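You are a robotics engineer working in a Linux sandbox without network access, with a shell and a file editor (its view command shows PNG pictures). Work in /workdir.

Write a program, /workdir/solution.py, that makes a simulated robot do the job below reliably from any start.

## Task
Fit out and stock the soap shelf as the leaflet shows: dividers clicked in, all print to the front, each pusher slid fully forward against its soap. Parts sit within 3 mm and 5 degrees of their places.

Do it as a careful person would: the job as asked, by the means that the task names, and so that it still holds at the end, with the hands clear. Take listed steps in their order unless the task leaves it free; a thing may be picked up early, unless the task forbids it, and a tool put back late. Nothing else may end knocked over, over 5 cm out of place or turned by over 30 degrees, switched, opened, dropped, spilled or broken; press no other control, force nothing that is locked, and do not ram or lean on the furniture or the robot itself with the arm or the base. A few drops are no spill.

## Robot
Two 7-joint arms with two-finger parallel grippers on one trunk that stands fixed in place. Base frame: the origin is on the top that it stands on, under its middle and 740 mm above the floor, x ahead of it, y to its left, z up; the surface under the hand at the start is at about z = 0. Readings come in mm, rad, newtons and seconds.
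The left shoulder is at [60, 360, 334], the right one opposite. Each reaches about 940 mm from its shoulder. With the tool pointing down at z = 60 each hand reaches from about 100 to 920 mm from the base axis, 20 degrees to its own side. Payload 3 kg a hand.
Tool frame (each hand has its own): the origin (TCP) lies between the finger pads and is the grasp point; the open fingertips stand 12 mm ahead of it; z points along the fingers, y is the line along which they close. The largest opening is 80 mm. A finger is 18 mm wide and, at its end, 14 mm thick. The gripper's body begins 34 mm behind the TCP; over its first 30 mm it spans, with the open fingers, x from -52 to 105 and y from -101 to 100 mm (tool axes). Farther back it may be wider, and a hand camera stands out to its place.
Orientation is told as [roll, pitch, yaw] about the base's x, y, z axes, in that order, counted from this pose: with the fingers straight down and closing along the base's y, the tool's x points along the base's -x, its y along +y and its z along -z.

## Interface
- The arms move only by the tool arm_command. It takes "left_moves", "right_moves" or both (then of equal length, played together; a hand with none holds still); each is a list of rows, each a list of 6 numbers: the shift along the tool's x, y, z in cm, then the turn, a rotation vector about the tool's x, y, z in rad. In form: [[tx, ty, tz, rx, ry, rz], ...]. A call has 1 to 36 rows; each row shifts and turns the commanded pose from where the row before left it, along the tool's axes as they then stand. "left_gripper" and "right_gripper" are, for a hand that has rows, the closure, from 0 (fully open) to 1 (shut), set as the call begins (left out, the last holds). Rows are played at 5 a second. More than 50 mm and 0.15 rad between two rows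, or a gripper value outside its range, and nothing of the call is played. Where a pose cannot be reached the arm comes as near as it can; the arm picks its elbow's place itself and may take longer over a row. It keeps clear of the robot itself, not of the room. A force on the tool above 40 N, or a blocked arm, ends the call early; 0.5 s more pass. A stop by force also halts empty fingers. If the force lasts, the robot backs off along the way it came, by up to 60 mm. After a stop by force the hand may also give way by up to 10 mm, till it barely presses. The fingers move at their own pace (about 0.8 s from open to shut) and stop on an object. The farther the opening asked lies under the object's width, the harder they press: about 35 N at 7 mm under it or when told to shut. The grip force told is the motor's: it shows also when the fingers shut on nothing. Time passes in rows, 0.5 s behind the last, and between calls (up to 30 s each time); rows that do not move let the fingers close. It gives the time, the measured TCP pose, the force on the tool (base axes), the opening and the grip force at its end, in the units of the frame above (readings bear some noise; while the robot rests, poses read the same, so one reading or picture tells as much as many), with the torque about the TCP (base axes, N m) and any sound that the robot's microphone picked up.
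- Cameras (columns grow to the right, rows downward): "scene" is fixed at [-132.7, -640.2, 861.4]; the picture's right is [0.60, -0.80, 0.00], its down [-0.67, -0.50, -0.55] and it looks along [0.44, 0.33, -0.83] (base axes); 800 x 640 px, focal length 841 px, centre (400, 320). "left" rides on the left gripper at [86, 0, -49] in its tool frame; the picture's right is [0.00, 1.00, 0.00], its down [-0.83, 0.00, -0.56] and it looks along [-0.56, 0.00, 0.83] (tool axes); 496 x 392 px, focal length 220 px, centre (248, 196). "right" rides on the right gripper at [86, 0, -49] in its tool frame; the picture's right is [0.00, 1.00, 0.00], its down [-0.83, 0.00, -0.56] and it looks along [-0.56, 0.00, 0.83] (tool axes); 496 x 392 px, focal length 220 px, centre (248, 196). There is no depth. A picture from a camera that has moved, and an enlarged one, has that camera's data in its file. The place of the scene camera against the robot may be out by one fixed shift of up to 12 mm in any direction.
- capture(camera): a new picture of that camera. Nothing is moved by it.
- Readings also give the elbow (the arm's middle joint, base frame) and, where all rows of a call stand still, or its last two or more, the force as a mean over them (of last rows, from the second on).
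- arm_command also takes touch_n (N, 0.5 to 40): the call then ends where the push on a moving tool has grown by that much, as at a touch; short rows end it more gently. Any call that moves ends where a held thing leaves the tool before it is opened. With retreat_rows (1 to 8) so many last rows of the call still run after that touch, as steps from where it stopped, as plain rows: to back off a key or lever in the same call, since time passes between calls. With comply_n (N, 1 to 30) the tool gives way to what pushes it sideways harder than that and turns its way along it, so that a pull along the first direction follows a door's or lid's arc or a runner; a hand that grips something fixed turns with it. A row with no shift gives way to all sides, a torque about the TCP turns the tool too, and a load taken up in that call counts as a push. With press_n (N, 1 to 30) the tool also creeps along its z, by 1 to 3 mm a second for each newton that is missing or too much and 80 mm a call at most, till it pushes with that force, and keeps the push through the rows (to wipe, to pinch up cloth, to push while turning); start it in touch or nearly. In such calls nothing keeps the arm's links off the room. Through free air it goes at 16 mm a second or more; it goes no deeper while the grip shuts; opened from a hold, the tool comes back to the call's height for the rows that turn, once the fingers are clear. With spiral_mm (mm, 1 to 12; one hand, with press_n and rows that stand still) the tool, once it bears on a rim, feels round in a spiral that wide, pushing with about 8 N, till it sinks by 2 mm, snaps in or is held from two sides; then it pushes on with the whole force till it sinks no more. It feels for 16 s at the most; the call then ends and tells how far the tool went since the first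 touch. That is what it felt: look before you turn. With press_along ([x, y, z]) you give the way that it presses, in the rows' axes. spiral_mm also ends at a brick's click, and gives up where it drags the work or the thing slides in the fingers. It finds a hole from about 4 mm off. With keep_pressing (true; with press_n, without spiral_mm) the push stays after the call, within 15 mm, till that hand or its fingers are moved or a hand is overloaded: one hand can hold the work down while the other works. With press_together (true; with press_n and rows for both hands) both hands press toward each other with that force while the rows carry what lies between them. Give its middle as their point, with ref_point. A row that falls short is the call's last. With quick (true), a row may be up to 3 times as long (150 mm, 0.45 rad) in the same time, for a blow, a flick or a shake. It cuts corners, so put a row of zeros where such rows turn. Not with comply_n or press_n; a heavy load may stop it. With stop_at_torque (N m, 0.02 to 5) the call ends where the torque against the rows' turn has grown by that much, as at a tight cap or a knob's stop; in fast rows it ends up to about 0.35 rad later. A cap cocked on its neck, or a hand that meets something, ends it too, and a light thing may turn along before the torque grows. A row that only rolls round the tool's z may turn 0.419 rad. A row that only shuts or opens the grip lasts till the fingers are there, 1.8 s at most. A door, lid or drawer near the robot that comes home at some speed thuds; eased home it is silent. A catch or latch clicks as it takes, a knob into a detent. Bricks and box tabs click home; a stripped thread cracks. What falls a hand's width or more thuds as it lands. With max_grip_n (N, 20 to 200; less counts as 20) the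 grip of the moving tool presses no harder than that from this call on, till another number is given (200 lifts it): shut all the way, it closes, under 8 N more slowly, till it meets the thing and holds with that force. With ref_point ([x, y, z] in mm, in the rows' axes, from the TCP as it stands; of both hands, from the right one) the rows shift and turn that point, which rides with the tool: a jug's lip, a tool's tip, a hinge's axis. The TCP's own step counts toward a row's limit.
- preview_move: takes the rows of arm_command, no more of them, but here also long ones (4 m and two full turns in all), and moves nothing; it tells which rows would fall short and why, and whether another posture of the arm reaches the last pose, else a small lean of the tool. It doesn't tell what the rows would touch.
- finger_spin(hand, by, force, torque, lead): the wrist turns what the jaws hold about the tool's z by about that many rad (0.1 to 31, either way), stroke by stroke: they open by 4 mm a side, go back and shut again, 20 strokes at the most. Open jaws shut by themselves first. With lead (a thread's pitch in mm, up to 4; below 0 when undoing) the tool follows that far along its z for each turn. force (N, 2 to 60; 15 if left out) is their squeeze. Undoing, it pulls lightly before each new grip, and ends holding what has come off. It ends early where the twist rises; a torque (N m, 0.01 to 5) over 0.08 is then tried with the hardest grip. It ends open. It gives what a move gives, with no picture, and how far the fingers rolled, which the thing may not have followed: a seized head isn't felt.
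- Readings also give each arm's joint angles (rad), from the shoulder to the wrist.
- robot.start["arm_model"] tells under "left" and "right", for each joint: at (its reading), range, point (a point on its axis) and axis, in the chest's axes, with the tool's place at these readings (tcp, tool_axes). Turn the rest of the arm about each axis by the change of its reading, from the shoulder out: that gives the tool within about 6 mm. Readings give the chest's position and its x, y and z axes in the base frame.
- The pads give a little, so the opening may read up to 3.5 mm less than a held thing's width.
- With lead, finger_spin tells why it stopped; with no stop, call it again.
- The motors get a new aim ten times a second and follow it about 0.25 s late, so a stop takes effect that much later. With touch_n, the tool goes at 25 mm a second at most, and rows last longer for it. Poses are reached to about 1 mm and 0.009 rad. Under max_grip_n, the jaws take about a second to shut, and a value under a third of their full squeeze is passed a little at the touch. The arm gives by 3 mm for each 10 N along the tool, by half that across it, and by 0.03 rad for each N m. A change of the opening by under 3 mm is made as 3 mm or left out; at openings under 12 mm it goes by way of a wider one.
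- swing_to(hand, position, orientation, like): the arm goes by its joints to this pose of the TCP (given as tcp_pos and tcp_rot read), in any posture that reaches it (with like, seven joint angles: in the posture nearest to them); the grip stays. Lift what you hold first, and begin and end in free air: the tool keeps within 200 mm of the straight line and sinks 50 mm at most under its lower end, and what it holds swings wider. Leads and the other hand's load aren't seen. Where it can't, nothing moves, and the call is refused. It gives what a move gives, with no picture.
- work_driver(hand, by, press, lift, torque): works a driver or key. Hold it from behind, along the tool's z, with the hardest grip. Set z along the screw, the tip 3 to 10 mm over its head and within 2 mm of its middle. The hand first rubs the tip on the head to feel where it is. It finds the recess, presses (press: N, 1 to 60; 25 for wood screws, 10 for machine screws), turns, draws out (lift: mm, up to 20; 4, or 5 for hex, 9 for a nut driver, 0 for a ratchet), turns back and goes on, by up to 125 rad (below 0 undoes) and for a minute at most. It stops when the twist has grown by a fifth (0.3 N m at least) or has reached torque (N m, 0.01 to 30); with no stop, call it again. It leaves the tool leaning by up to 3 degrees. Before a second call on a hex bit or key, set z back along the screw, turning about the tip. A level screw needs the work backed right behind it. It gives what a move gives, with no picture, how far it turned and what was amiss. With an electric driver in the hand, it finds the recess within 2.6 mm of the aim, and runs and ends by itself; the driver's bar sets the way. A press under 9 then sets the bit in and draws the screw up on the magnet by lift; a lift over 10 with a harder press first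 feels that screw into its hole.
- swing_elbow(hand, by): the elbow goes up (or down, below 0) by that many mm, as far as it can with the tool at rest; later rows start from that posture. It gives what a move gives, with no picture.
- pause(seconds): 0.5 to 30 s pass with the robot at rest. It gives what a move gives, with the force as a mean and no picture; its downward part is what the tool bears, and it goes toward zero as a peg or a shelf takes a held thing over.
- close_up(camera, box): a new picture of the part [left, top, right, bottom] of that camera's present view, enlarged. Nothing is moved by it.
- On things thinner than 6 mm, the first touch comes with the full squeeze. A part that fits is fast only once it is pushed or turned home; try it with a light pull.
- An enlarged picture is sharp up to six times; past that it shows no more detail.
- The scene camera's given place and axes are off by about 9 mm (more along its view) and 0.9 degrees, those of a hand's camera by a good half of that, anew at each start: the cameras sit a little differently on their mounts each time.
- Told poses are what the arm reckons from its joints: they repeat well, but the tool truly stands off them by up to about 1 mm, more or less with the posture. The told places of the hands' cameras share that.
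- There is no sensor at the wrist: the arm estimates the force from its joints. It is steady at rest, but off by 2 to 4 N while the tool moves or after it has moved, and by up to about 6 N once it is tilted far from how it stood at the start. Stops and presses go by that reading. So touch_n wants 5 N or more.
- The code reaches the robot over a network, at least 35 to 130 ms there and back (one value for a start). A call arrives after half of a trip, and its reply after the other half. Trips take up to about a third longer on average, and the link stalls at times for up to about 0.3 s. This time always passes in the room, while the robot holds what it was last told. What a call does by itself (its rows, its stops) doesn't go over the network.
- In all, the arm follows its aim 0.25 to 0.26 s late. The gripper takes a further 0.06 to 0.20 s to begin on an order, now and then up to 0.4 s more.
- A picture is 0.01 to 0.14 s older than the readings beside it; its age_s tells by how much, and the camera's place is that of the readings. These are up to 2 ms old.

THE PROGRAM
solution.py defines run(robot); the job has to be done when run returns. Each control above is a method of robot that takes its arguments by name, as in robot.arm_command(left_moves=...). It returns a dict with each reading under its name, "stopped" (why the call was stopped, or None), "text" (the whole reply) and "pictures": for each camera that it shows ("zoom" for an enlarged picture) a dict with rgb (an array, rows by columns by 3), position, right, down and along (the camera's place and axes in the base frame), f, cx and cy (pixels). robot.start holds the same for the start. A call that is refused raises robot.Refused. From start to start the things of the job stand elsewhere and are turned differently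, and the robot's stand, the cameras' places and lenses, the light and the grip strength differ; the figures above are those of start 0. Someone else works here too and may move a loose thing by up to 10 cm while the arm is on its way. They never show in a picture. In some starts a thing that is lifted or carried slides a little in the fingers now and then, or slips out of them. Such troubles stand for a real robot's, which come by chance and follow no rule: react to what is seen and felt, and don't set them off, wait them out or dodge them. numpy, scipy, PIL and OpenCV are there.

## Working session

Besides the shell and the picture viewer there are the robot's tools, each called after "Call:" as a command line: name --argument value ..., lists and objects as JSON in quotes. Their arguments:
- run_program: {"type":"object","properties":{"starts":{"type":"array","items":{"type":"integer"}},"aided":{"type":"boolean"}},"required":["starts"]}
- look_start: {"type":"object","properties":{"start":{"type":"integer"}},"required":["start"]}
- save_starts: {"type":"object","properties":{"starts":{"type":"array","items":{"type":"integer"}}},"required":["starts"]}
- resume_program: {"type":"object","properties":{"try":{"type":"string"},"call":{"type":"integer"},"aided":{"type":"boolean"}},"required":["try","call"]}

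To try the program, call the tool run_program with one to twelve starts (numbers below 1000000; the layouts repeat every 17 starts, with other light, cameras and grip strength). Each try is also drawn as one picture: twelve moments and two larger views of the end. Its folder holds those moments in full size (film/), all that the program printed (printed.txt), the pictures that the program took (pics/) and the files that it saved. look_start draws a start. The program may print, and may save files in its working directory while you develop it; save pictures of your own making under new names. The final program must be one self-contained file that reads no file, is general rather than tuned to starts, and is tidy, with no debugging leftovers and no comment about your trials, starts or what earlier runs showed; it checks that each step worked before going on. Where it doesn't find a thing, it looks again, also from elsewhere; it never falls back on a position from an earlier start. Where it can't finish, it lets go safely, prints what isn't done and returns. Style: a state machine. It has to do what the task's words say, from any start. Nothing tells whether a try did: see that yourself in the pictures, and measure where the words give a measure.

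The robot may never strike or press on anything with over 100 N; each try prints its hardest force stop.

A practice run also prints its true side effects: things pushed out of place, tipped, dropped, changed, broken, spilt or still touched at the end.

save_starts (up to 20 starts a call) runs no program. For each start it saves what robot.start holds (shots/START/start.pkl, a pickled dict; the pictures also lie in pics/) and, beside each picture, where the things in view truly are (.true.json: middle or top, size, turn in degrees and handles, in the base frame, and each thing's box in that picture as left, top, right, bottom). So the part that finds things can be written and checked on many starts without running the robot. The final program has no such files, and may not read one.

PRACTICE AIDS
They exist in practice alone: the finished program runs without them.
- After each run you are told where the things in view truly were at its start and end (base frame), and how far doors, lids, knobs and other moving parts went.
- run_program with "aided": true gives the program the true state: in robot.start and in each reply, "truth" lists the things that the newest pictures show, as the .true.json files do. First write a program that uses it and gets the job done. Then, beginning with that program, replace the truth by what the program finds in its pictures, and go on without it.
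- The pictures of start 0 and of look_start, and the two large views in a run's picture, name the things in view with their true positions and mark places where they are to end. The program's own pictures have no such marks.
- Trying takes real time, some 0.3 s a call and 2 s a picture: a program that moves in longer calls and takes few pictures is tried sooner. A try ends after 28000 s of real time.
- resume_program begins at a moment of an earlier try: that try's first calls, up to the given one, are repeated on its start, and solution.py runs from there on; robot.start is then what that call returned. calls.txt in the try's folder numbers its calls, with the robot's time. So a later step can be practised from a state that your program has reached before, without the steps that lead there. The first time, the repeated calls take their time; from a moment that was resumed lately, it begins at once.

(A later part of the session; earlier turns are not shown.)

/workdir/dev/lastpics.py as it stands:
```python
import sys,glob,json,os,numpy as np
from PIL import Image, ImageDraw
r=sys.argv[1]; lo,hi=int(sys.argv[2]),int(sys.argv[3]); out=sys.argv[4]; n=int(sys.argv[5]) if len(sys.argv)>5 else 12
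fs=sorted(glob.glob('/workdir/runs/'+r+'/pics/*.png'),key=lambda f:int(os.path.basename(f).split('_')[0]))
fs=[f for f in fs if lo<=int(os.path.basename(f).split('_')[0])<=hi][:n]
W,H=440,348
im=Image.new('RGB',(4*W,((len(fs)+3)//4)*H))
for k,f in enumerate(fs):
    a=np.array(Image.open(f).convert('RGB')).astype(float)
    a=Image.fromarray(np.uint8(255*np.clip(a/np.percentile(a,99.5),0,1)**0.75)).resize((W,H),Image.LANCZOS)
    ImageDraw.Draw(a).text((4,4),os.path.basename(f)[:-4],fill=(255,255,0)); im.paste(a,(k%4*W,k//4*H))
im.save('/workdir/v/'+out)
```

```bash
cd /workdir; cmp solution.py v/final_a.py && echo same; ls; ls tries 2>/dev/null | tail -30
```

```text
same
build.py
c1.py
c2.py
c3.py
c4.py
dev
e1.py
e2.py
e3.py
k1.py
k2.py
kin.py
lib0.py
m1.py
m2.py
met.py
mont.py
pics
runs
shots
solution.py
src
start0
v
```

```bash
cd /workdir; ls runs | tail -14; python3 dev/lastpics.py 068_start530 490 581 a.png; python3 dev/lastpics.py 068_start516 535 611 b.png; python3 dev/endsheet.py 068 0 6 e1.png; python3 dev/endsheet.py 068 6 12 e2.png; cat runs/068_start530/printed.txt | tail -20; cat runs/068_start516/printed.txt | head -30
```

```text
067_start510
067_start511
068_start512
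068_start513
068_start514
068_start515
068_start516
068_start517
068_start518
068_start529
068_start530
068_start531
068_start532
068_start533
the divider has slipped out of the left hand; trying again
no grip serves for the divider
Not done: divider, front stop, front stop, front stop, first rose soap, first lemon soap, first ocean soap, second rose soap, second lemon soap, second ocean soap, rose pusher, lemon pusher, ocean pusher, rose ticket, ocean ticket, lemon ticket, sign
the divider has slipped out of the right hand; trying again
the ocean soap has slipped out of the left hand; trying again
the ocean soap met something over its place; trying again
the ocean soap met something over its place; trying again
the ocean soap met something over its place; trying again
the ocean soap did not go in; trying again
the ocean soap did not go in; trying again
the ocean soap did not go in; trying again
the ocean soap did not go in; trying again
the ocean soap has slipped out of the right hand; trying again
the ocean soap did not go in; trying again
the ocean soap did not go in; trying again
the ocean soap has slipped out of the left hand; trying again
the ocean soap did not go in; trying again
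the ocean soap did not go in; trying again
the ocean soap has slipped out of the left hand; trying again
the ocean soap met something over its place; trying again
the ocean soap did not go in; trying again
the ocean soap did not go in; trying again
the ocean soap did not go in; trying again
the ocean soap did not go in; trying again
the ocean soap has slipped out of the left hand; trying again
the ocean soap did not go in; trying again
the ocean soap did not go in; trying again
the ocean soap did not go in; trying again
the ocean soap did not go in; trying again
the ocean soap has slipped out of the left hand; trying again
the ocean soap did not go in; trying again
the ocean soap has slipped out of the left hand; trying again
the ocean soap is not to be found
```

View /workdir/v/a.png

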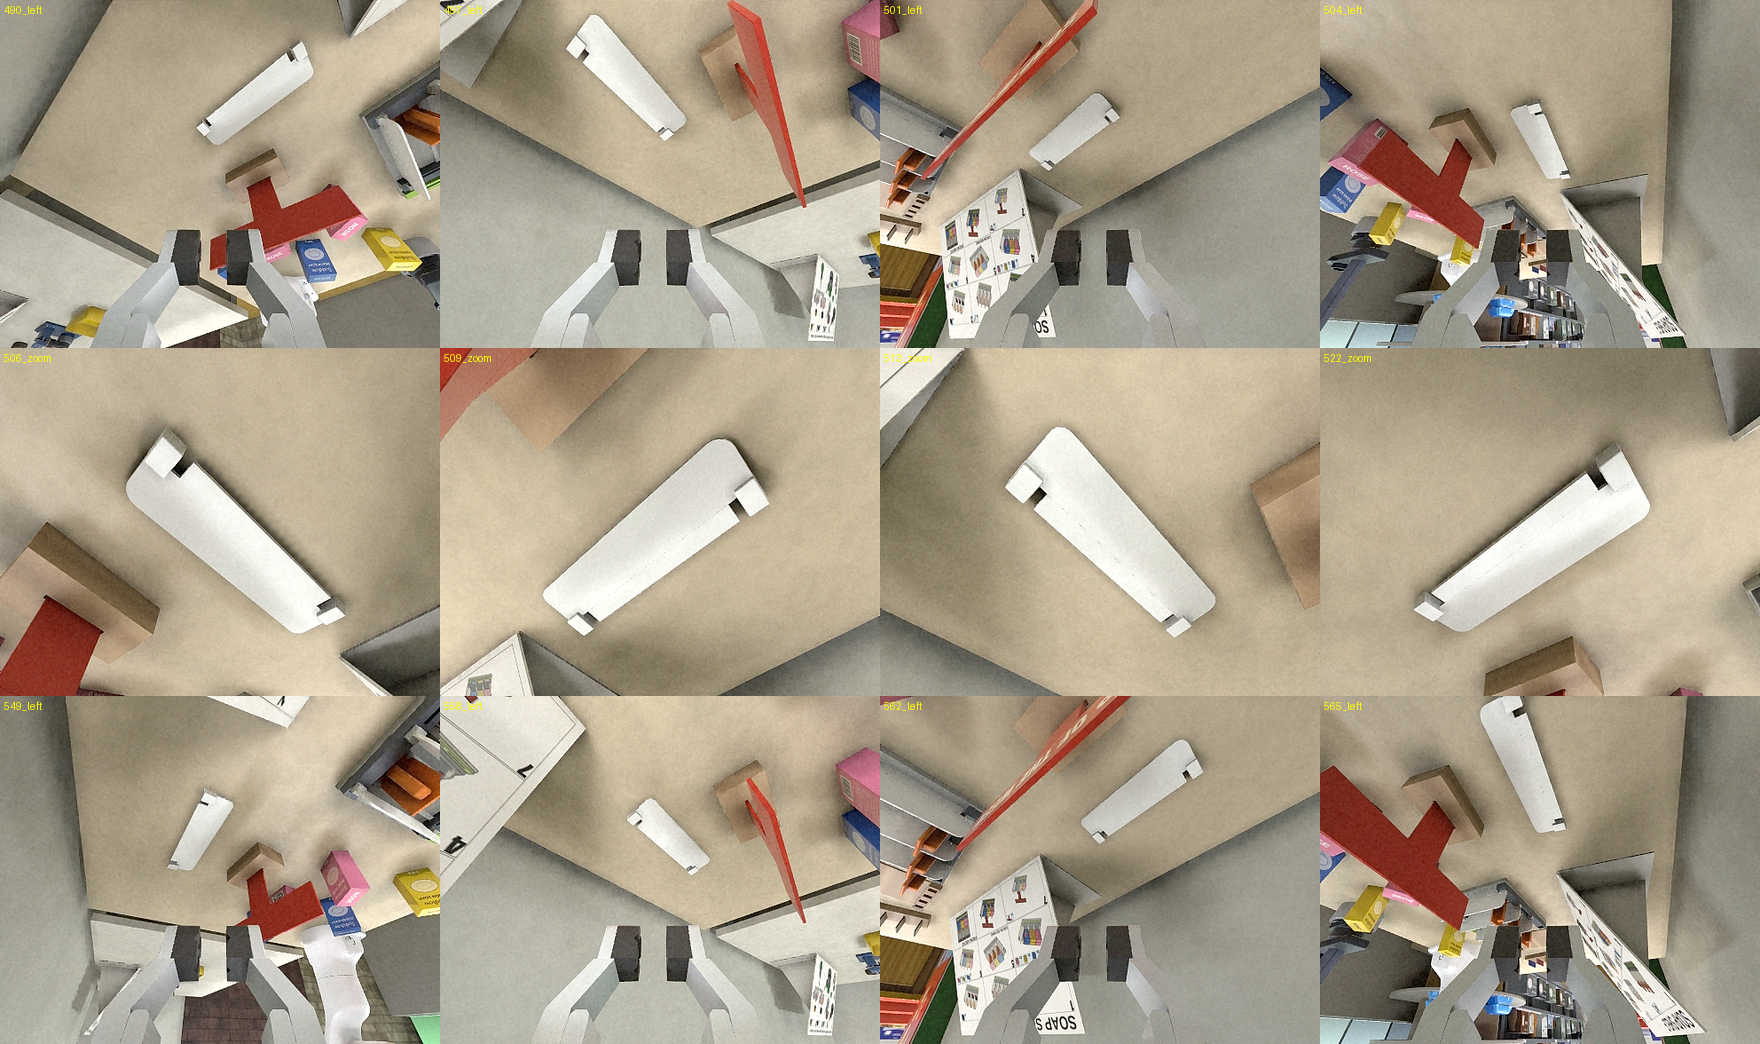

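View /workdir/v/b.png

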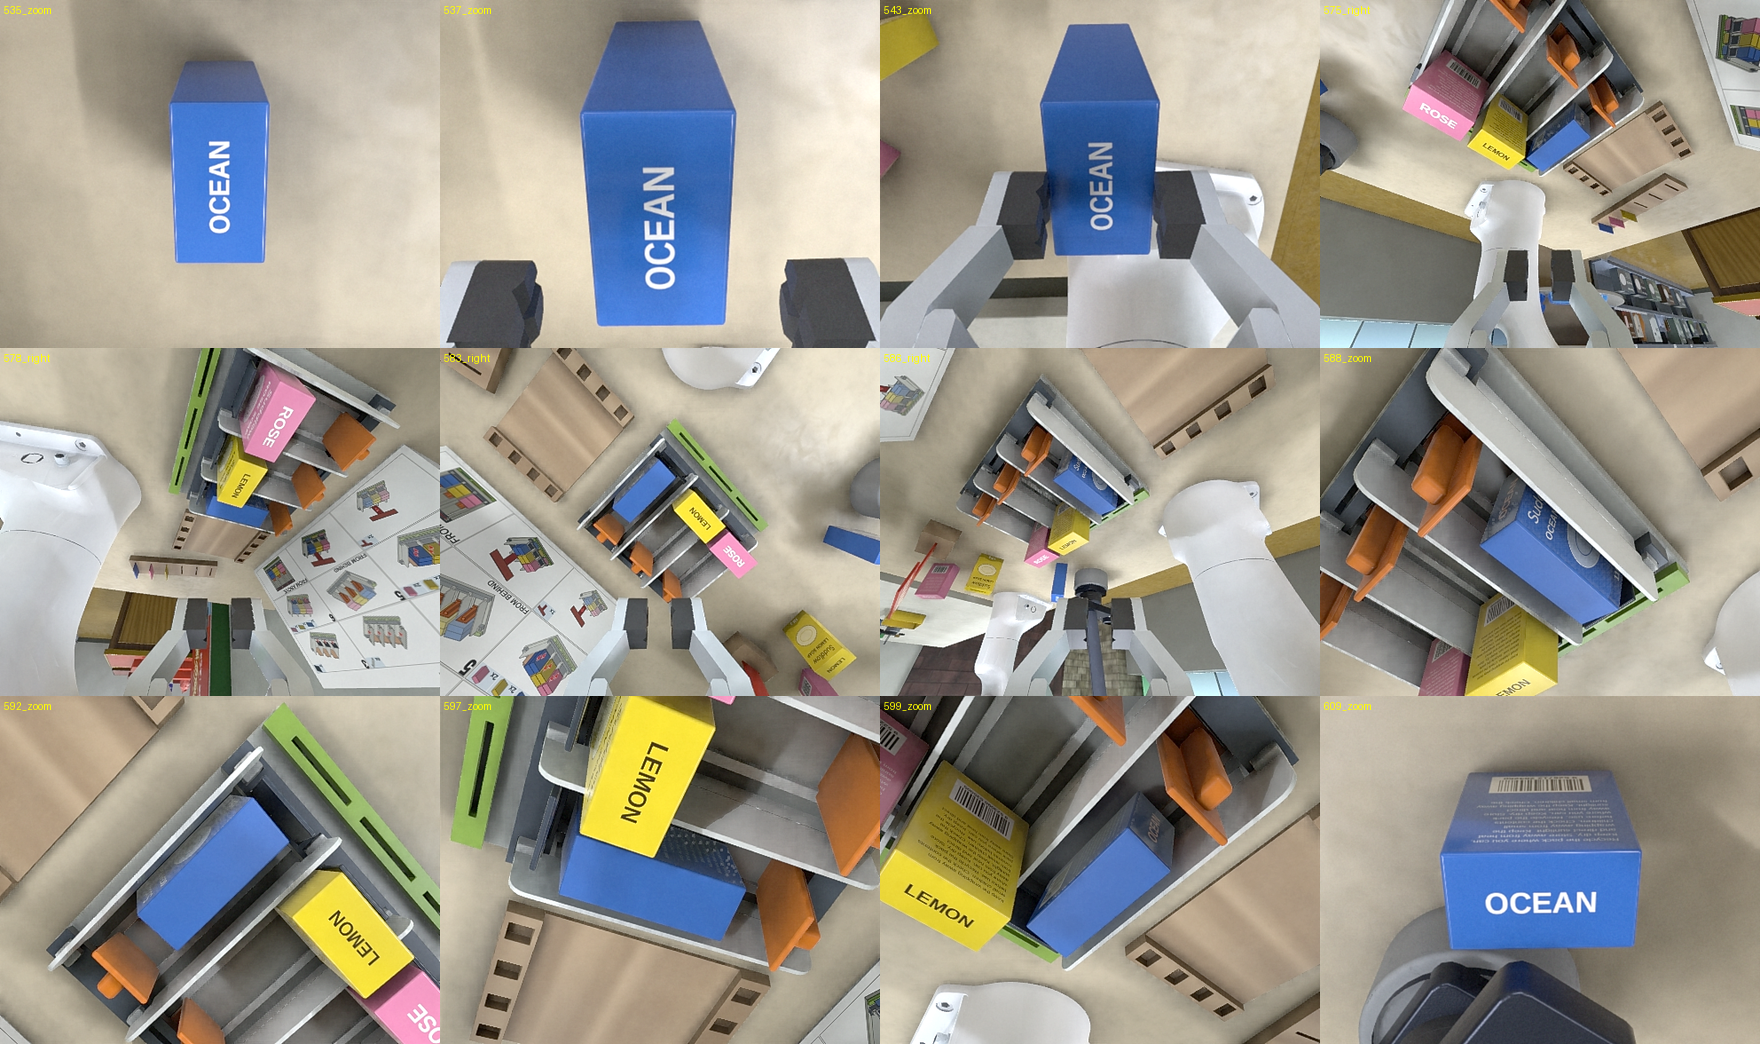

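```bash
cd /workdir; wc -l src/*.py; cat src/70_job.py
```

```text
    18 src/00_head.py
   127 src/10_geometry.py
   118 src/20_chain.py
   241 src/30_shapes.py
   421 src/40_vision.py
   156 src/45_fallen.py
   312 src/50_arms.py
   333 src/60_scene.py
   338 src/65_plans.py
   119 src/68_crew.py
   601 src/70_job.py
     5 src/90_run.py
  2789 total


# ----------------------------------------------------------------------------------- the job

WHOLE_TABLE = (0, 720, -720, 720, 3.0)
CALIBRATION = ((0, 0, 250, 90), (1.5, 0, 250, -90), (2.8, 0, 250, 90),     # yaw, lean, distance, side step
               (0, 25, 380, -90), (-1.5, 0, 250, -90), (-2.8, 0, 250, 90))
SEARCH = ((0, 0), (0, 1.6), (0, -1.6), (1.1, 0), (-1.1, 0), (2.2, 0), (-2.2, 0),
          (0, 3.4), (0, -3.4), (3.4, 0), (-3.4, 0))
MOST_TROUBLES = 30
UPRIGHT = {SIGN: 3.2, TICKET: 1.6}     # how far a top may stand from the middle of its slot


class Stuck(Exception):
    """The job cannot be finished."""


class Job(Crew):
    """The state machine. Each state is a method that returns the next state."""

    def __init__(self, robot):
        super().__init__(robot)
        self.refused, self.steps = robot.Refused, leaflet_steps()
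        self.outlooks, self.views, self.calibrated = list(OUTLOOKS), [], []
        self.wanted, self.dislodged, self.barred = [], [], collections.defaultdict(set)
        self.part = self.place = self.leg = self.busy = None
        self.leaning, self.leans, self.misses = {}, collections.defaultdict(list), collections.Counter()
        self.troubles = self.setbacks = self.inspections = 0

    def run(self, state):
        while state:
            DEV.state(self, state)  # dev
            try:
                state = state()
            except (Trouble, self.refused, ValueError) as why:     # the last: too little seen to reckon with
                DEV.log('TROUBLE', why)  # dev
                print(f'{why}; trying again')
                self.troubles, self.setbacks = self.troubles + 1, self.setbacks + 1
                state = (self.recover if self.troubles < MOST_TROUBLES else
                         self.give_up if self.troubles < MOST_TROUBLES + 3 else self.report)
            except Stuck as why:
                DEV.log('STUCK', why)  # dev
                print(why)
                self.troubles, state = MOST_TROUBLES, self.give_up

    # ---- finding the things

    def survey(self):
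        """Look over the table, each time from new points."""
        if not self.outlooks:
            raise Stuck('not all the things of the job are to be seen')
        if not self.views:
            for arm in self.arms:
                arm.glide(raised(arm.pose, 400 - arm.pose[2, 3]))
        self.views += self.look_over(self.outlooks.pop(0))
        if not (self.locate(self.scene.shelf) and self.locate(self.scene.leaflet)):
            return self.survey
        self.unseen = [unseen(0, 740, -700, 700, 165)]
        return self.calibrate

    def locate(self, thing):
        """Find a thing in the views of the table, or else from close by where it seems likeliest."""
        scene = self.scene
        if thing.stands() or scene.find(thing, self.views, Ground(*WHOLE_TABLE)):
            return True
        views = self.look_round(scene.likeliest, 330)
        return bool(views) and scene.find(thing, views, ground_round(scene.likeliest))

    def calibrate(self):
        """Learn how each camera sits on its hand, from views of the shelf all round."""
        shelf = self.scene.shelf
        middle = apply(shelf.pose, (-15, 0, RAIL_Z))
        for arm in (arm for arm in self.arms if arm not in self.calibrated):
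            views = []
            self.park(arm.other)
            for yaw, lean, distance, aside in CALIBRATION:
                if self.visit(arm, [viewpoint(middle, distance + more, yaw * less, lean) @ frame(y=y)
                                    for y in (aside, 0) for less in (1, 0.85) for more in (0, 50)]):
                    views.append(arm.look(shelf.corners(18)))
            self.park(arm)
            if not self.scene.calibrate(arm.camera, views):
                shelf.seat, self.views = None, []
                return self.survey
            self.calibrated.append(arm)
        return self.take_stock

    def take_stock(self):
        """Find the holders, and with them the parts in them, and the soap."""
        scene = self.scene
        scene.find(scene.leaflet, self.views, Ground(*WHOLE_TABLE))
        if not all([self.locate(thing) for thing in (scene.stand, scene.rack, scene.holder, *scene.boxes)]):
            return self.survey
        scene.name_tickets(self.views)
        DEV.scene(self)  # dev
        self.unseen, self.outlooks, self.views = [], None, []
        return self.next_step

    def search(self):
        """Find a part that has fallen or been moved, and see what else has changed there."""
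        scene, part = self.scene, self.scene.lost()[0]
        was_at = apply(part.last_seen[0], part.shape.middle)
        for point, reach in self.likely_spots(part):
            x, y = point[:2]
            self.unseen = [unseen(x - 150, x + 150, y - 150, y + 150, 150)]
            views = self.look_round(point * (1, 1, 0), 330)
            if scene.hunt(part, views, point, reach):
                middle, corners = part.middle(), part.corners(25)
                self.review(views, point, reach, part)
                scene.lose(part, part.last_seen[-1])
                if scene.hunt(part, self.look_round(middle, 270, corners), middle, 40):
                    self.unseen = []
                    if np.linalg.norm(part.middle() - was_at) > 8:
                        self.barred[part].clear()
                    self.note_if_placed(part)
                    return self.next_step
        raise Stuck(f'the {part.name} is not to be found')

    def likely_spots(self, part):
        yield apply(part.last_seen[0], part.shape.middle), 230
        for outlooks in OUTLOOKS[:2]:
            hunt = Hunt(self.look_over(outlooks), part, self.scene.things())
            for seed in hunt.seeds(np.array([200.0, 0, 0]), 700, 3):
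                yield seed, 120

    def note_if_placed(self, part):
        """A part that has come to stand in an empty place of its own may stay there."""
        for place in itertools.chain(*self.steps):
            distance, angle = apart(self.scene.shelf.pose @ place.seat, part.pose)
            if (place.takes(part) and not place.filled() and part.shape is not DIVIDER
                    and len(part.flips) == 1 and distance < 4 and angle < 0.07 + MOST_LEAN.get(part.shape, 0)):
                place.fill(part, self.scene.shelf)

    # ---- choosing what to do

    def next_step(self):
        if self.scene.lost():
            return self.search
        for step in self.steps:
            self.wanted = [place for place in step if not place.filled()]
            if self.wanted:
                return self.push if self.wanted[0].shape is PUSHER else self.choose
        return self.inspect

    def planner(self, part, place):
        return Planner(self.arms, self.busy, self.obstacles(part), part,
                       self.scene.shelf.pose @ place.seat, place.rim, self.barred[part])

    def choose(self):
        """Settle on a part, its place, the arm and the grip. What has fallen comes first."""
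        free = [part for part in self.scene.parts if part.host is not self.scene.shelf]
        firsts = {place.flavour: place for place in reversed(self.wanted)}.values()
        fallen = [part for part in free if part.last_seen]
        for parts, places in ((fallen, self.wanted), (free, firsts), (free, self.wanted)):
            planners = [(self.planner(part, place), place)
                        for place, part in itertools.product(places, parts) if place.takes(part)]
            best = np.inf, None, None, None
            for way, good_enough in ((Planner.direct, 0), (Planner.relayed, HAND_OVER_COST + 5)):
                for planner, place in planners:
                    if best[0] > good_enough + 3.5:
                        best = min(best, (*way(planner), planner.part, place), key=lambda plan: plan[0])
            if best[1]:
                _, (self.leg, *_), self.part, self.place = best
                DEV.log('  plan', self.part.name, self.part.pose[:2, 3].round(), self.place.name, 'cost %.1f' % best[0], [(l.arm.side, l.grip.label, l.short, round(l.lift)) for l in best[1]])  # dev
                return self.approach
        fallen = [part for part in fallen if any(place.takes(part) for place in self.wanted)] or fallen
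        self.part = min(fallen, key=self.dislodged.count, default=None)
        if self.part and self.dislodged.count(self.part) < 5:
            return self.dislodge
        if any(self.barred.values()) and self.setbacks < 10:
            self.barred.clear()
            raise Trouble(f'no grip has served for the {self.wanted[0].name}')
        raise Stuck(f'no grip serves for the {self.wanted[0].name}')

    def dislodge(self):
        """Draw a fallen part that cannot be gripped into the open, with a fingertip on top of it."""
        part = self.part
        self.dislodged.append(part)
        arm, ends = self.reach_in(drags(part, self.obstacles(part), np.random.default_rng(len(self.dislodged))))
        if arm:
            start, shift = ends
            DEV.log('   drag', part.name, part.middle(), shift[:3, 3], angles_of(start @ FINGERS_DOWN))  # dev
            self.scene.lose(part, shift @ part.pose)
            if arm.glide(raised(start, 8), 5, touch_n=7):
                raise Trouble(f'the fingers met something over the {part.name}')
            arm.glide(raised(start, -6), 2, touch_n=7)
            DEV.log('   touched', arm.pose[:3, 3] - start[:3, 3], arm.force)  # dev
            arm.glide(raised(arm.pose, -3))
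            arm.glide(shift @ arm.pose, 5, touch_n=15)
            DEV.log('   dragged', arm.pose[:3, 3] - start[:3, 3], arm.force)  # dev
            arm.move(above(arm.pose, 75), 10)
            self.back_off()
        return self.next_step

    # ---- taking a part

    def approach(self):
        """Go above the part and see whether it is still where it was."""
        scene, part, (_, arm, grip, opening, _, lift) = self.scene, self.part, self.leg
        self.busy, planned = arm, part.pose
        self.park(arm.other, planned)
        arm.jaws(opening)
        if not self.go(arm, path_from(planned @ grip.tool, lift)):
            self.barred[part].add(('take', arm, grip.kind))
            return self.choose
        if part.host:
            views = [arm.look(part.host.corners(10))]
            seen = scene.sight(part.host, views, (10, 10, 1, 0, 0, 0.06)) is not None
        else:
            seen = scene.sight_part(part, [arm.look(part.corners(16))], 10, 0.2)
        if not seen:
            self.miss(part)
        distance, angle = apart(planned, part.pose)
        return self.choose if distance > 12 or angle > 0.2 else self.grasp

    def grasp(self):
        scene, part, (_, arm, grip, opening, _, lift) = self.scene, self.part, self.leg
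        self.barred[part].add(('take', arm, grip.kind))
        arm.move(above(part.pose @ grip.tool, grip.overlap + 14))
        pose = scene.pose_of(part, [arm.look(part.corners(1))], 3, 0.04)
        if pose is None:
            self.miss(part)
        take = pose @ grip.tool
        arm.move(above(take, grip.overlap + 5))
        stopped = arm.glide(above(take, -3 * grip.pinch), 2 if grip.pinch else 5, touch_n=7)
        if stopped and (not grip.pinch or arm.pose[2, 3] > take[2, 3] + 3):
            raise Trouble(f'the fingers met something beside the {part.name}')
        if not self.close_on(arm, grip, pose):
            arm.jaws(opening)
            scene.lose(part)
            raise Trouble(f'the fingers did not close on the {part.name}')
        self.barred[part].clear()
        part.last_seen, start = [pose], arm.pose
        arm.move(above(start, 30), 8)
        arm.move(above(start, lift), 20)
        return self.hold

    def miss(self, part):
        """The first time a look round may clear it up; the second time the part is searched for."""
        self.misses[part] += 1
        if self.misses[part] % 2 == 0:
            self.scene.lose(part)
        raise Trouble(f'the {part.name} is not where it was')

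    def close_on(self, arm, grip, pose):
        """Shut the fingers on the part, and tell whether they have it."""
        arm.jaws(0, 20 if grip.edgewise else 200)
        DEV.log('   closed', arm.width, arm.force, step_of(inverse(grip.tool) @ inverse(pose) @ arm.pose))  # dev
        if abs(arm.width - grip.width) > 2.5:
            return False
        self.part.seat, self.part.host = grip.squared(inverse(arm.pose) @ pose), arm
        arm.load, arm.grip, self.busy = self.part, grip, arm
        return True

    # ---- with the part in a hand

    def hold(self):
        """See how the part sits in the hand, and find the way on from there."""
        arm, part = self.busy, self.part
        if not self.scene.sight_load(part, [arm.look(part.corners(8))], first=True) and self.setbacks > 1:
            self.set_down(arm)
            raise Trouble(f'the {part.name} is not to be made out in the hand')
        if len(part.flips) > 1:
            return self.show
        distance, angle = apart(arm.grip.tool, inverse(part.seat))
        grip = arm.grip if distance < 3 and angle < 0.06 else arm.grip.at(part.seat)
        planner = self.planner(part, self.place)
        self.leg = planner.leg('give', arm, grip)
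        if self.leg:
            return self.carry
        for passes in PASSES:
            legs = planner.onward(arm, grip, passes)[1]
            if legs:
                self.leg = legs[0]
                self.barred[part].add(('pass', grip.kind, self.leg.grip.kind))
                DEV.log('  onward', [(l.arm.side, l.grip.label, l.short, round(l.lift)) for l in legs])  # dev
                return self.hand_over
        self.set_down(arm)
        raise Trouble(f'the {part.name} cannot be put in as it is held')

    def show(self):
        """Let the other camera see on which side the print is."""
        arm, part = self.busy, self.part
        doubts = len(part.flips)
        face = PRINTS[part.shape][0]
        if self.meet(arm, [face @ viewpoint(np.zeros(3), 170, yaw, 0) for yaw in np.arange(8) * np.pi / 4]):
            views = [arm.other.look(part.corners(10))]
            self.scene.sight_load(part, views, first=True)
            self.park(arm.other, arm.pose)
        if len(part.flips) == doubts:
            part.flips = part.flips[:1]
        return self.hold

    def hand_over(self):
        """Pass the part to the other hand, which takes it as it has to be put in."""
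        giver, part, (_, taker, grip, *_) = self.busy, self.part, self.leg
        taker.jaws(grip.wide)
        if not self.meet(giver, [grip.tool]):
            return self.hold
        pose = part.pose
        for back, shift in ((60, 8), (grip.overlap + 8, 3)):
< truncated lines 315-325 >
...)
        self.park(giver, taker.pose)
        return self.hold

    def set_down(self, arm):
        """Lower the load onto a free spot of the table, and let go of it."""
        part, ground, things = arm.load, Ground(180, 560, -480, 481, 40.0), self.obstacles()
        spots = ground.xy[ground.clear_of(blocks_of(things), part.shape.high.max() / 2 + 70, 5)
                          & ~ground.clear_of([table_under(things, 150)], 0, -1)]
        for x, y in sorted(spots, key=lambda spot: np.linalg.norm(spot - arm.pose[:2, 3]))[:12]:
            tool = frame(x, y, 0, yaw_of(arm.pose @ FINGERS_DOWN)) @ FINGERS_DOWN
            tool = raised(tool, -min(part.shape.foot(tool @ part.seat), -12))
            self.park(arm.other, tool)
            if self.go(arm, path_from(tool, SAFE_Z)):
                arm.move(raised(tool, 15))
                break
        arm.glide(raised(arm.pose, -5 - part.shape.foot(part.pose)), 5, touch_n=7)
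        self.scene.lose(part)
        arm.load = None
        arm.jaws(arm.grip.wide)

    # ---- putting it into the shelf

    def carry(self):
        arm, part = self.busy, self.part
        goal = self.scene.shelf.pose @ self.place.seat
        self.park(arm.other, goal)
        if self.go(arm, path_from(goal @ inverse(part.seat), self.leg.lift)):
            return self.insert
        self.barred[part].add(('give', arm, self.leg.grip.kind))
        return self.hold

    def shelf_seen(self, views, spread):
        """The shelf's pose as these pictures have it; after a setback, else as the look round had it."""
        pose = self.scene.sight(self.scene.shelf, views, spread)
        if pose is None and not self.setbacks:
            raise Trouble('the shelf is not where it was')
        return self.scene.shelf.pose if pose is None else pose

    def insert(self):
        """Line the part up over its place and feel it in, trying a little to each side if need be."""
        arm, part, place, short = self.busy, self.part, self.place, self.leg.short
        depth = place.rim - place.seat[2, 3]
        goal = self.shelf_seen([arm.look(self.scene.shelf.corners(0))],
                               (8, 8, 2, 0.005, 0.005, 0.03)) @ place.seat
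        views = [arm.look(part.corners(8))]
        if arm.grip.width < 10 and (self.setbacks or part.shape is not DIVIDER):
            views += self.look_across(arm)
        planned = part.pose
        if not self.scene.sight_load(part, views, first=len(views) > 1) and self.setbacks < 3:
            raise Trouble(f'the {part.name} does not sit in the hand as it did')
        if apart(planned, part.pose)[1] > 0.2:
            return self.hold
        if arm.glide(goal @ frame(z=depth + 10) @ inverse(part.seat), 5, touch_n=9):
            raise Trouble(f'the {part.name} met something over its place')
        views = [arm.look(), arm.look(part.corners(8))]
        goal = self.shelf_seen(views, (2, 2, 2, 0.005, 0.005, 0.01)) @ place.seat
        self.scene.sight_load(part, views[1:])

        def height():
            return (inverse(goal) @ part.pose)[2, 3]

        def sink(by, pace, **options):
            return arm.glide(raised(arm.pose, -by), pace, **options)

        enough, arm.snapped = max(short + 1, depth - 5), False
        for dx, dy in SEARCH:
            for over in (5, 3, 1.5):
                if (arm.glide(goal @ frame(dx, dy, depth + over) @ inverse(part.seat), 3, touch_n=10)
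                        and height() > depth + 5.5 and self.setbacks < 4):
                    raise Trouble(f'the {part.name} met something over its place')
            sink(height() - (short or -6), 4 if part.shape is BOX else 2, touch_n=7)
            DEV.log('   touched', part.name, (dx, dy), (inverse(goal) @ part.pose)[:3, 3], depth)  # dev
            if height() > enough and part.shape is not BOX:
                sink(7, 1, touch_n=20 if part.shape is DIVIDER else 13, comply_n=1)
                DEV.log('   complied', (inverse(goal) @ part.pose)[:3, 3])  # dev
            if arm.snapped or -4 < height() < enough:
                break
            arm.glide(raised(arm.pose, depth + 5 - min(0, height())), 4)
            self.scene.sight_load(part, [arm.look(part.corners(8))])
        else:
            if self.setbacks:
                self.barred[part].add(('give', arm, self.leg.grip.kind))
            raise Trouble(f'the {part.name} did not go in')
        if part.shape is DIVIDER:
            for force in (27, 36):
                if not arm.snapped:
                    sink(height() + force / 2, 1.5, touch_n=force)
            if not arm.snapped:
                raise Trouble('the divider did not click in')
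        elif height() > short + 1:
            sink(height() - (short or -3), 2, touch_n=10)
            if height() > short + 5 and self.setbacks < 2:
                raise Trouble(f'the {part.name} did not go all the way in')
        DEV.log('   seated', (inverse(goal) @ part.pose)[:3, 3], DEV.text[:40])  # dev
        if part.shape is STOP:     # with its foot at the rear of the slot it cannot fall against the soap
            arm.glide(goal @ frame(1.2) @ inverse(goal) @ arm.pose)
        return self.release

    def release(self):
        arm, part, scene = self.busy, self.part, self.scene
        arm.load, part.last_seen = None, []
        self.place.fill(part, scene.shelf)
        arm.jaws(self.leg.opening)
        start = arm.pose
        arm.move(above(start, 30), 10)
        arm.glide(above(start, self.leg.lift - 10))
        if part.shape is not DIVIDER and scene.gone(part, [arm.look(part.corners(5))]):
            scene.lose(part)
            raise Trouble(f'the {part.name} does not stand in its place')
        self.setbacks = 0
        return self.next_step

    # ---- with an empty hand

    def reach_in(self, ways):
        """Bring a hand to the top of the easiest of the first ways, and give the arm and the aim."""
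        things, options = self.obstacles(), []
        for way, arm in itertools.product(itertools.islice(ways, 40), self.arms):
            space = Space(arm, things, arm.balls(way.opening), arm.other.rest_for(way.path[0]))
            cost = way.cost + space.postures(way.path)[1].min(initial=np.inf) + crowding(way.path[0])
            if np.isfinite(cost):
                options.append((cost + 0.4 * (arm is not self.busy), arm, way))
        for _, arm, way in by_cost(options)[:6]:
            self.busy = arm
            self.park(arm.other, way.path[0])
            arm.jaws(way.opening)
            if self.go(arm, way.path):
                return arm, way.aim
        return None, None

    def push(self):
        """Slide a pusher forward with the shut fingers until its soap stands at the front."""
        scene, place = self.scene, self.wanted[0]
        pusher = next(pusher for pusher in scene.pushers if place.takes(pusher))
        ways = []
        for yaw in (0, np.pi):
            behind_it = frame(PUSHER.high[0] + 9, 0, 77 - RUNNER_Z, yaw) @ FINGERS_DOWN
            start, end = pusher.pose @ frame(5) @ behind_it, scene.shelf.pose @ place.seat @ behind_it
            path = [between(end, start, share) for share in (0, 0.33, 0.66)] + path_from(start, 65)
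            ways.append(Way(0, path, 0, behind_it))
        arm, behind_it = self.reach_in(ways)
        if not arm:
            raise Trouble(f'there is no way to the {pusher.name}')
        shelf = self.shelf_seen([arm.look()], (8, 8, 2, 0.005, 0.005, 0.03))
        start = shelf @ pusher.seat @ frame(5) @ behind_it
        arm.move(raised(start, 20))
        if arm.glide(start, 5, touch_n=7):
            raise Trouble(f'the fingers met something behind the {pusher.name}')
        end = shelf @ place.seat @ frame(-3) @ behind_it
        for _ in range(6):
            stopped = arm.glide(end, 4, touch_n=6)
            DEV.log('   pushed', (inverse(shelf @ place.seat @ behind_it) @ arm.pose)[:3, 3], arm.force)  # dev
            if not stopped or apart(arm.pose, end)[0] < 6:
                break
        reached = arm.pose
        arm.glide(shelf @ frame(4) @ inverse(shelf) @ arm.pose)
        arm.glide(raised(arm.pose, 70))
        for box in scene.contents(scene.shelf):
            if box.shape is BOX and box.flavour == place.flavour:
                box.seat[0, 3] = LANE_FRONT + (16 if box.seat[0, 3] < -30 else 48)
        place.fill(pusher, scene.shelf)
        shelf = self.shelf_seen([arm.look()], (8, 8, 2, 0.005, 0.005, 0.03))
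        left = (inverse(shelf @ place.seat) @ reached @ inverse(behind_it))[0, 3]
        DEV.log('   pusher left', left)  # dev
        if left > 2:
            pusher.seat = frame(left) @ place.seat
            raise Trouble(f'the {pusher.name} is not fully forward')
        return self.next_step

    # ---- the end, and troubles

    def inspect(self):
        """Look at the finished shelf from all sides."""
        self.inspections += 1
        if self.inspections > 6:
            raise Stuck('the shelf does not pass the last look')
        middle, self.leaning = self.scene.shelf.middle(), {}
        self.review(self.look_round(middle, 380, self.scene.shelf.corners(50)), middle, 150)
        return self.next_step if self.scene.lost() else self.gauge

    def gauge(self):
        """See from straight above how the sign and the tickets stand in their loose slots."""
        scene, shelf = self.scene, self.scene.shelf
        self.leaning = {}
        for shape, x, z in ((SIGN, SIGN_X, 130), (TICKET, TICKET_X, STRIP_Z)):
            plates = [part for part in scene.contents(shelf) if part.shape is shape]
            arm = self.hover(apply(shelf.pose, (x, 0, z)), yaw_of(shelf.pose))
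            view = arm.look(np.concatenate([part.corners(15) for part in plates]))
            seen = scene.sight(shelf, [view], (4, 4, 2, 0.005, 0.005, 0.02))
            for part in plates:
                lean = scene.lean_of(part, shelf.pose if seen is None else seen, arm.look(part.corners(10)))
                if lean is None:
                    scene.lose(part)
                elif abs(lean) > UPRIGHT[shape] + 0.15 * min(len(self.leans[part]), 4):
                    self.leaning[part] = lean
        return self.next_step if scene.lost() else self.straighten

    def hover(self, point, yaw):
        """Bring a camera straight over a point, and give its arm."""
        poses = [viewpoint(point, distance, yaw + quarter * np.pi / 2, 20 * (1 - quarter % 2))
                 for distance in (200, 260) for quarter in (1, -1, 0, 2)]
        for arm in sorted(self.arms, key=lambda arm: arm is not self.busy):
            self.park(arm.other, frame(*point))
            if self.visit(arm, poses):
                self.busy = arm
                return arm
        raise Trouble('there is no way to look down on the shelf')

    def straighten(self):
        """Set the plates that lean upright, the sign last. Each try learns from those before it."""
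        parts = [part for part in self.leaning if len(self.leans[part]) < 8]
        for part in [part for part in parts if part.shape is not SIGN] or parts:
            self.leans[part].append(np.sign(self.leaning[part]))
            amend = -0.7 * sum(self.leans[part][1:])
            if part.shape is SIGN:
                self.rock(part, 1.2 + amend)
            else:      # tipped back first, a ticket has its foot at the front wall of the slot
                self.tip(part, -1, 2.7 + amend)
                self.tip(part, 1, -1.2 + amend)
        return self.gauge if parts else self.finish

    def rock(self, sign, rest):
        """Tip the sign forward between open fingers, which sets its foot against the slot's rear wall,
        and then back until its top is so far behind the slot's middle."""
        tools = [frame(0, 0, SIGN.height, yaw) @ FINGERS_DOWN for yaw in (np.pi / 2, -np.pi / 2)]
        arm, tool = self.reach_in(Way(0, path_from(sign.pose @ tool, 75), 34, tool) for tool in tools)
        if arm:
            arm.move(raised(sign.pose @ tool, 20))
            if not arm.glide(sign.pose @ tool, 4, touch_n=7):
                slack = (arm.width - 3) / 2
                for top in (-9 - slack, slack - 3):
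                    arm.glide(sign.pose @ frame(top) @ tool, 2, touch_n=7)
                arm.ease(sign.pose @ frame(slack + rest) @ tool)
                arm.glide(sign.pose @ tool, 3)
            arm.move(raised(arm.pose, 70), 10)

    def tip(self, ticket, side, rest):
        """Push a ticket's top with the shut fingers from one side, to so far behind its slot's middle."""
        shelf, things, aside = self.scene.shelf.pose, self.obstacles(ticket), frame(8 * side)
        ways = [Way(cost + crowding(shelf @ end), [shelf @ end, *path_from(shelf @ aside @ end, 75)], 0, end)
                for cost, end in nudges(ticket.seat @ frame(rest), side)]
        arm, end = self.reach_in(way for way in by_cost(ways)
                                 if all(hand_room(things, pose, 0, (0, 20, 45)) > 2 for pose in way.path[:2]))
        if arm:
            DEV.log('   shelf was', shelf[:3, 3])  # dev
            shelf = self.shelf_seen([arm.look()], (4, 4, 2, 0.005, 0.005, 0.02))
            DEV.log('   shelf seen', shelf[:3, 3])  # dev
            start, end = shelf @ aside @ end, shelf @ end
            arm.move(raised(start, 12))
            if not arm.glide(start, 4, touch_n=7):
                arm.ease(end)
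                DEV.log('   nudged', ticket.name, side, arm.pose[:3, 3], step_of(end)[3:])  # dev
                arm.glide(between(start, end, 0.3), 1)
            arm.move(raised(arm.pose, 70), 10)

    def get_clear(self):
        """Open the fingers from which a part has slipped, and back off."""
        for arm in (arm for arm in self.arms if arm.has_lost_load()):
            self.scene.lose(arm.load, self.scene.shelf.pose @ self.place.seat, *arm.load.last_seen)
            arm.load = None
            arm.jaws(arm.grip.loose)
        self.back_off()

    def recover(self):
        """Get clear, see how things stand where the trouble was, and go on from there."""
        self.get_clear()
        if self.outlooks is not None:
            return self.survey
        if not self.scene.lost():
            point = self.busy.pose[:3, 3] * (1, 1, 0)
            self.review(self.look_round(point, 330), point, 230)
        return self.hold if self.busy.load else self.next_step

    def give_up(self):
        """Let go safely of what is held."""
        self.get_clear()
        for arm in (arm for arm in self.arms if arm.load):
            self.set_down(arm)
            self.back_off()
        return self.finish

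    def finish(self):
        for arm in self.arms:
            self.park(arm)
        return self.report

    def report(self):
        missing = [place.name for place in itertools.chain(*self.steps) if not place.filled()]
        missing += [f'{part.name} (it leans)' for part in self.leaning]
        print('Not done: ' + ', '.join(missing) if missing else 'The shelf is fitted out and stocked.')
```

```bash
cd /workdir; grep -n "def \|^class " src/4*.py src/5*.py src/6*.py src/8*.py src/9*.py | head -150
```

```text
src/40_vision.py:22:def log_colours(rgb):
src/40_vision.py:27:def sample(image, pixels):
src/40_vision.py:36:class Camera:
src/40_vision.py:39:    def __init__(self, picture):
src/40_vision.py:45:    def window(self, tool, points):
src/40_vision.py:55:class View:
src/40_vision.py:58:    def __init__(self, picture, camera, tool_position, hands):
src/40_vision.py:68:    def pose(self):
src/40_vision.py:71:    def project(self, points):
src/40_vision.py:78:    def sees(self, points, blocks=()):
src/40_vision.py:84:    def soft(self):
src/40_vision.py:88:    def edges(self):
src/40_vision.py:96:    def tint(self):
src/40_vision.py:100:    def clear(self):
src/40_vision.py:108:    def cue(self, name):
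src/40_vision.py:122:    def patches(self):
src/40_vision.py:127:    def render(self, blocks):
src/40_vision.py:149:    def edges_near(self, tolerance):
src/40_vision.py:155:    def learn_table(self):
src/40_vision.py:162:class Ground:
src/40_vision.py:165:    def __init__(self, x0, x1, y0, y1, cell):
src/40_vision.py:169:    def column(self, views, cue, heights):
src/40_vision.py:182:    def stencil(self, rectangles, yaw, rim):
src/40_vision.py:194:    def spots(self, footprints, rim, yaws, count, spacing, allowed=None):
src/40_vision.py:212:    def clear_of(self, blocks, margin, z=20):
src/40_vision.py:217:def ground_round(point):
src/40_vision.py:222:class Trace:
src/40_vision.py:225:    def __init__(self, view, shape, pose, blocks, pivot):
src/40_vision.py:240:    def worth(self, chosen, changes, edges):
src/40_vision.py:253:    def nearest(self, reach):
src/40_vision.py:268:def fair_weights(traces):
src/40_vision.py:275:def robust_step(jacobian, error, spread, drift, floor=0.3):
src/40_vision.py:287:class Fit:
src/40_vision.py:294:    def __init__(self, views, shape, guess, spread, blocks=(), pivot=(0, 0, 0)):
src/40_vision.py:306:    def pose(self):
src/40_vision.py:309:    def traces(self):
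src/40_vision.py:314:    def search(self):
src/40_vision.py:338:    def refine(self, reach):
src/40_vision.py:355:def steady_fit(views, shape, guess, spread, blocks):
src/40_vision.py:365:def calibrate(camera, shelf, marks):
src/40_vision.py:369:    def errors(x):
src/40_vision.py:393:def word_picture(flavour):
src/40_vision.py:401:def read_print(views, part, pose, blocks):
src/45_fallen.py:6:def paints_of(thing):
src/45_fallen.py:14:def likeness(view, part):
src/45_fallen.py:22:class Hunt:
src/45_fallen.py:25:    def __init__(self, views, part, things):
src/45_fallen.py:30:    def votes(self, view, part, things):
src/45_fallen.py:56:    def lookup(self, k, local, votes):
src/45_fallen.py:64:    def blurred(self, width, around):
src/45_fallen.py:70:    def poll(self, around, reach):
src/45_fallen.py:79:    def drop_dissenter(self, around, reach):
src/45_fallen.py:86:    def seeds(self, around, reach, count):
src/45_fallen.py:96:    def worth(self, rots, middles, blurred, solids):
src/45_fallen.py:113:    def roam(self, seed, solids):
src/45_fallen.py:136:    def run(self, around, reach, guesses):
src/50_arms.py:16:def above(tool, height):
src/50_arms.py:21:def behind(tool, distance):
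src/50_arms.py:25:def path_from(tool, length, way=above):
src/50_arms.py:29:def rows_through(poses):
src/50_arms.py:34:class Trouble(Exception):
src/50_arms.py:38:class Space:
src/50_arms.py:41:    def __init__(self, arm, things, on_tool, other_q=None):
src/50_arms.py:57:    def gaps(self, q, floor=0.0, hand=True):
src/50_arms.py:71:    def lowest(self, q):
src/50_arms.py:75:    def postures(self, path):
src/50_arms.py:92:    def lift(self, tool, foot, rim):
src/50_arms.py:101:    def lengths(self, starts, goal):
src/50_arms.py:113:    def route(self, start, goal, refused):
src/50_arms.py:119:        def free(q):
src/50_arms.py:123:        def passable(a, b):
src/50_arms.py:128:        def way_out(q):
src/50_arms.py:163:class Arm:
src/50_arms.py:166:    def __init__(self, robot, side):
src/50_arms.py:174:    def read(self, reply):
src/50_arms.py:181:    def heed(self, reply):
src/50_arms.py:195:    def has_lost_load(self):
src/50_arms.py:198:    def balls(self, width=None, shape=None, seat=None):
src/50_arms.py:208:    def rest_for(self, pose):
src/50_arms.py:216:    def command(self, rows, **options):
src/50_arms.py:219:    def glide(self, target, pace=30.0, **options):
src/50_arms.py:228:    def move(self, target, pace=30.0):
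src/50_arms.py:237:    def ease(self, target):
src/50_arms.py:245:    def can_follow(self, path):
src/50_arms.py:251:    def jaws(self, width, force=200):
src/50_arms.py:255:    def swing(self, q, pose):
src/50_arms.py:263:    def astray(self, q):
src/50_arms.py:268:    def travel(self, things, goal, pose):
src/50_arms.py:291:    def look(self, points=None, box=None):
src/50_arms.py:302:    def blocks(self):
src/50_arms.py:307:    def look_widely(self):
src/60_scene.py:12:class Scene:
src/60_scene.py:15:    def __init__(self):
src/60_scene.py:36:    def things(self, *without):
src/60_scene.py:42:    def contents(self, host):
src/60_scene.py:45:    def near(self, pose, *without):
src/60_scene.py:51:    def vacant(self, ground, *without):
src/60_scene.py:59:    def best_fit(self, views, thing, shape, spots, spread, least_score, least_support=0.5):
src/60_scene.py:68:    def find_shelf(self, views, ground):
src/60_scene.py:81:    def find_leaflet(self, views, ground):
src/60_scene.py:88:    def find_holder(self, holder, views, ground):
src/60_scene.py:100:    def find_box(self, box, views, ground):
src/60_scene.py:106:    def find(self, thing, views, ground):
src/60_scene.py:122:    def orient(self, part, views):
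src/60_scene.py:138:    def lose(self, part, *also_at):
src/60_scene.py:142:    def lost(self):
src/60_scene.py:145:    def hunt(self, part, views, around, reach):
src/60_scene.py:164:    def sight(self, host, views, spread):
src/60_scene.py:191:    def pose_of(self, part, views, shift, turn_by):
src/60_scene.py:202:    def sight_part(self, part, views, shift, turn_by):
src/60_scene.py:210:    def pose_in_air(self, part, guess, views, shift):
src/60_scene.py:219:    def sight_load(self, part, views, first=False):
src/60_scene.py:233:        def fit(shift, tilt, sunk=0.0, swung=0.0):
src/60_scene.py:256:    def calibrate(self, camera, views):
src/60_scene.py:270:    def gone(self, part, views):
src/60_scene.py:289:    def lean_of(self, part, shelf, view):
src/60_scene.py:305:    def missing(self, views, around, reach, just_found):
src/60_scene.py:307:        def within(thing):
src/60_scene.py:321:    def name_tickets(self, views):
src/65_plans.py:5:class Place:
src/65_plans.py:8:    def __init__(self, name, shape, x, y, z, rim, flavour=None):
src/65_plans.py:12:    def takes(self, part):
src/65_plans.py:15:    def fill(self, part, shelf):
src/65_plans.py:18:    def filled(self):
src/65_plans.py:22:def leaflet_steps():
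src/65_plans.py:24:    def boxes(x, which):
src/65_plans.py:27:    def tickets(*flavours):
src/65_plans.py:45:class Grip:
src/65_plans.py:51:    def __init__(self, tool, width, overlap, kind, cost, pinch, edgewise):
src/65_plans.py:56:    def at(self, seat):
src/65_plans.py:62:    def squared(self, seat):
src/65_plans.py:67:def block_grips(shape, block, up, across):
src/65_plans.py:96:def grips(shape):
src/65_plans.py:109:def hands_agree(giving, taking):
src/65_plans.py:118:def hand_room(things, tool, opening, heights):
src/65_plans.py:129:def by_cost(entries):
src/65_plans.py:133:def crowding(tool):
src/65_plans.py:140:def nudges(seat, side):
src/65_plans.py:151:def free_shifts(part, things):
src/65_plans.py:165:def touches(part, random):
src/65_plans.py:183:def drags(part, things, random):
src/65_plans.py:203:class Planner:
src/65_plans.py:210:    def __init__(self, arms, busy, things, part, goal, rim, barred):
src/65_plans.py:217:    def fit(self, end, grip):
src/65_plans.py:232:    def leg(self, end, arm, grip):
src/65_plans.py:250:    def direct(self):
src/65_plans.py:263:    def legs(self, end, arm):
src/65_plans.py:275:    def onward(self, arm, grip, passes):
src/65_plans.py:277:        def agrees(taking):
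src/65_plans.py:291:    def relayed(self):grep: src/8*.py: No such file or directory
```

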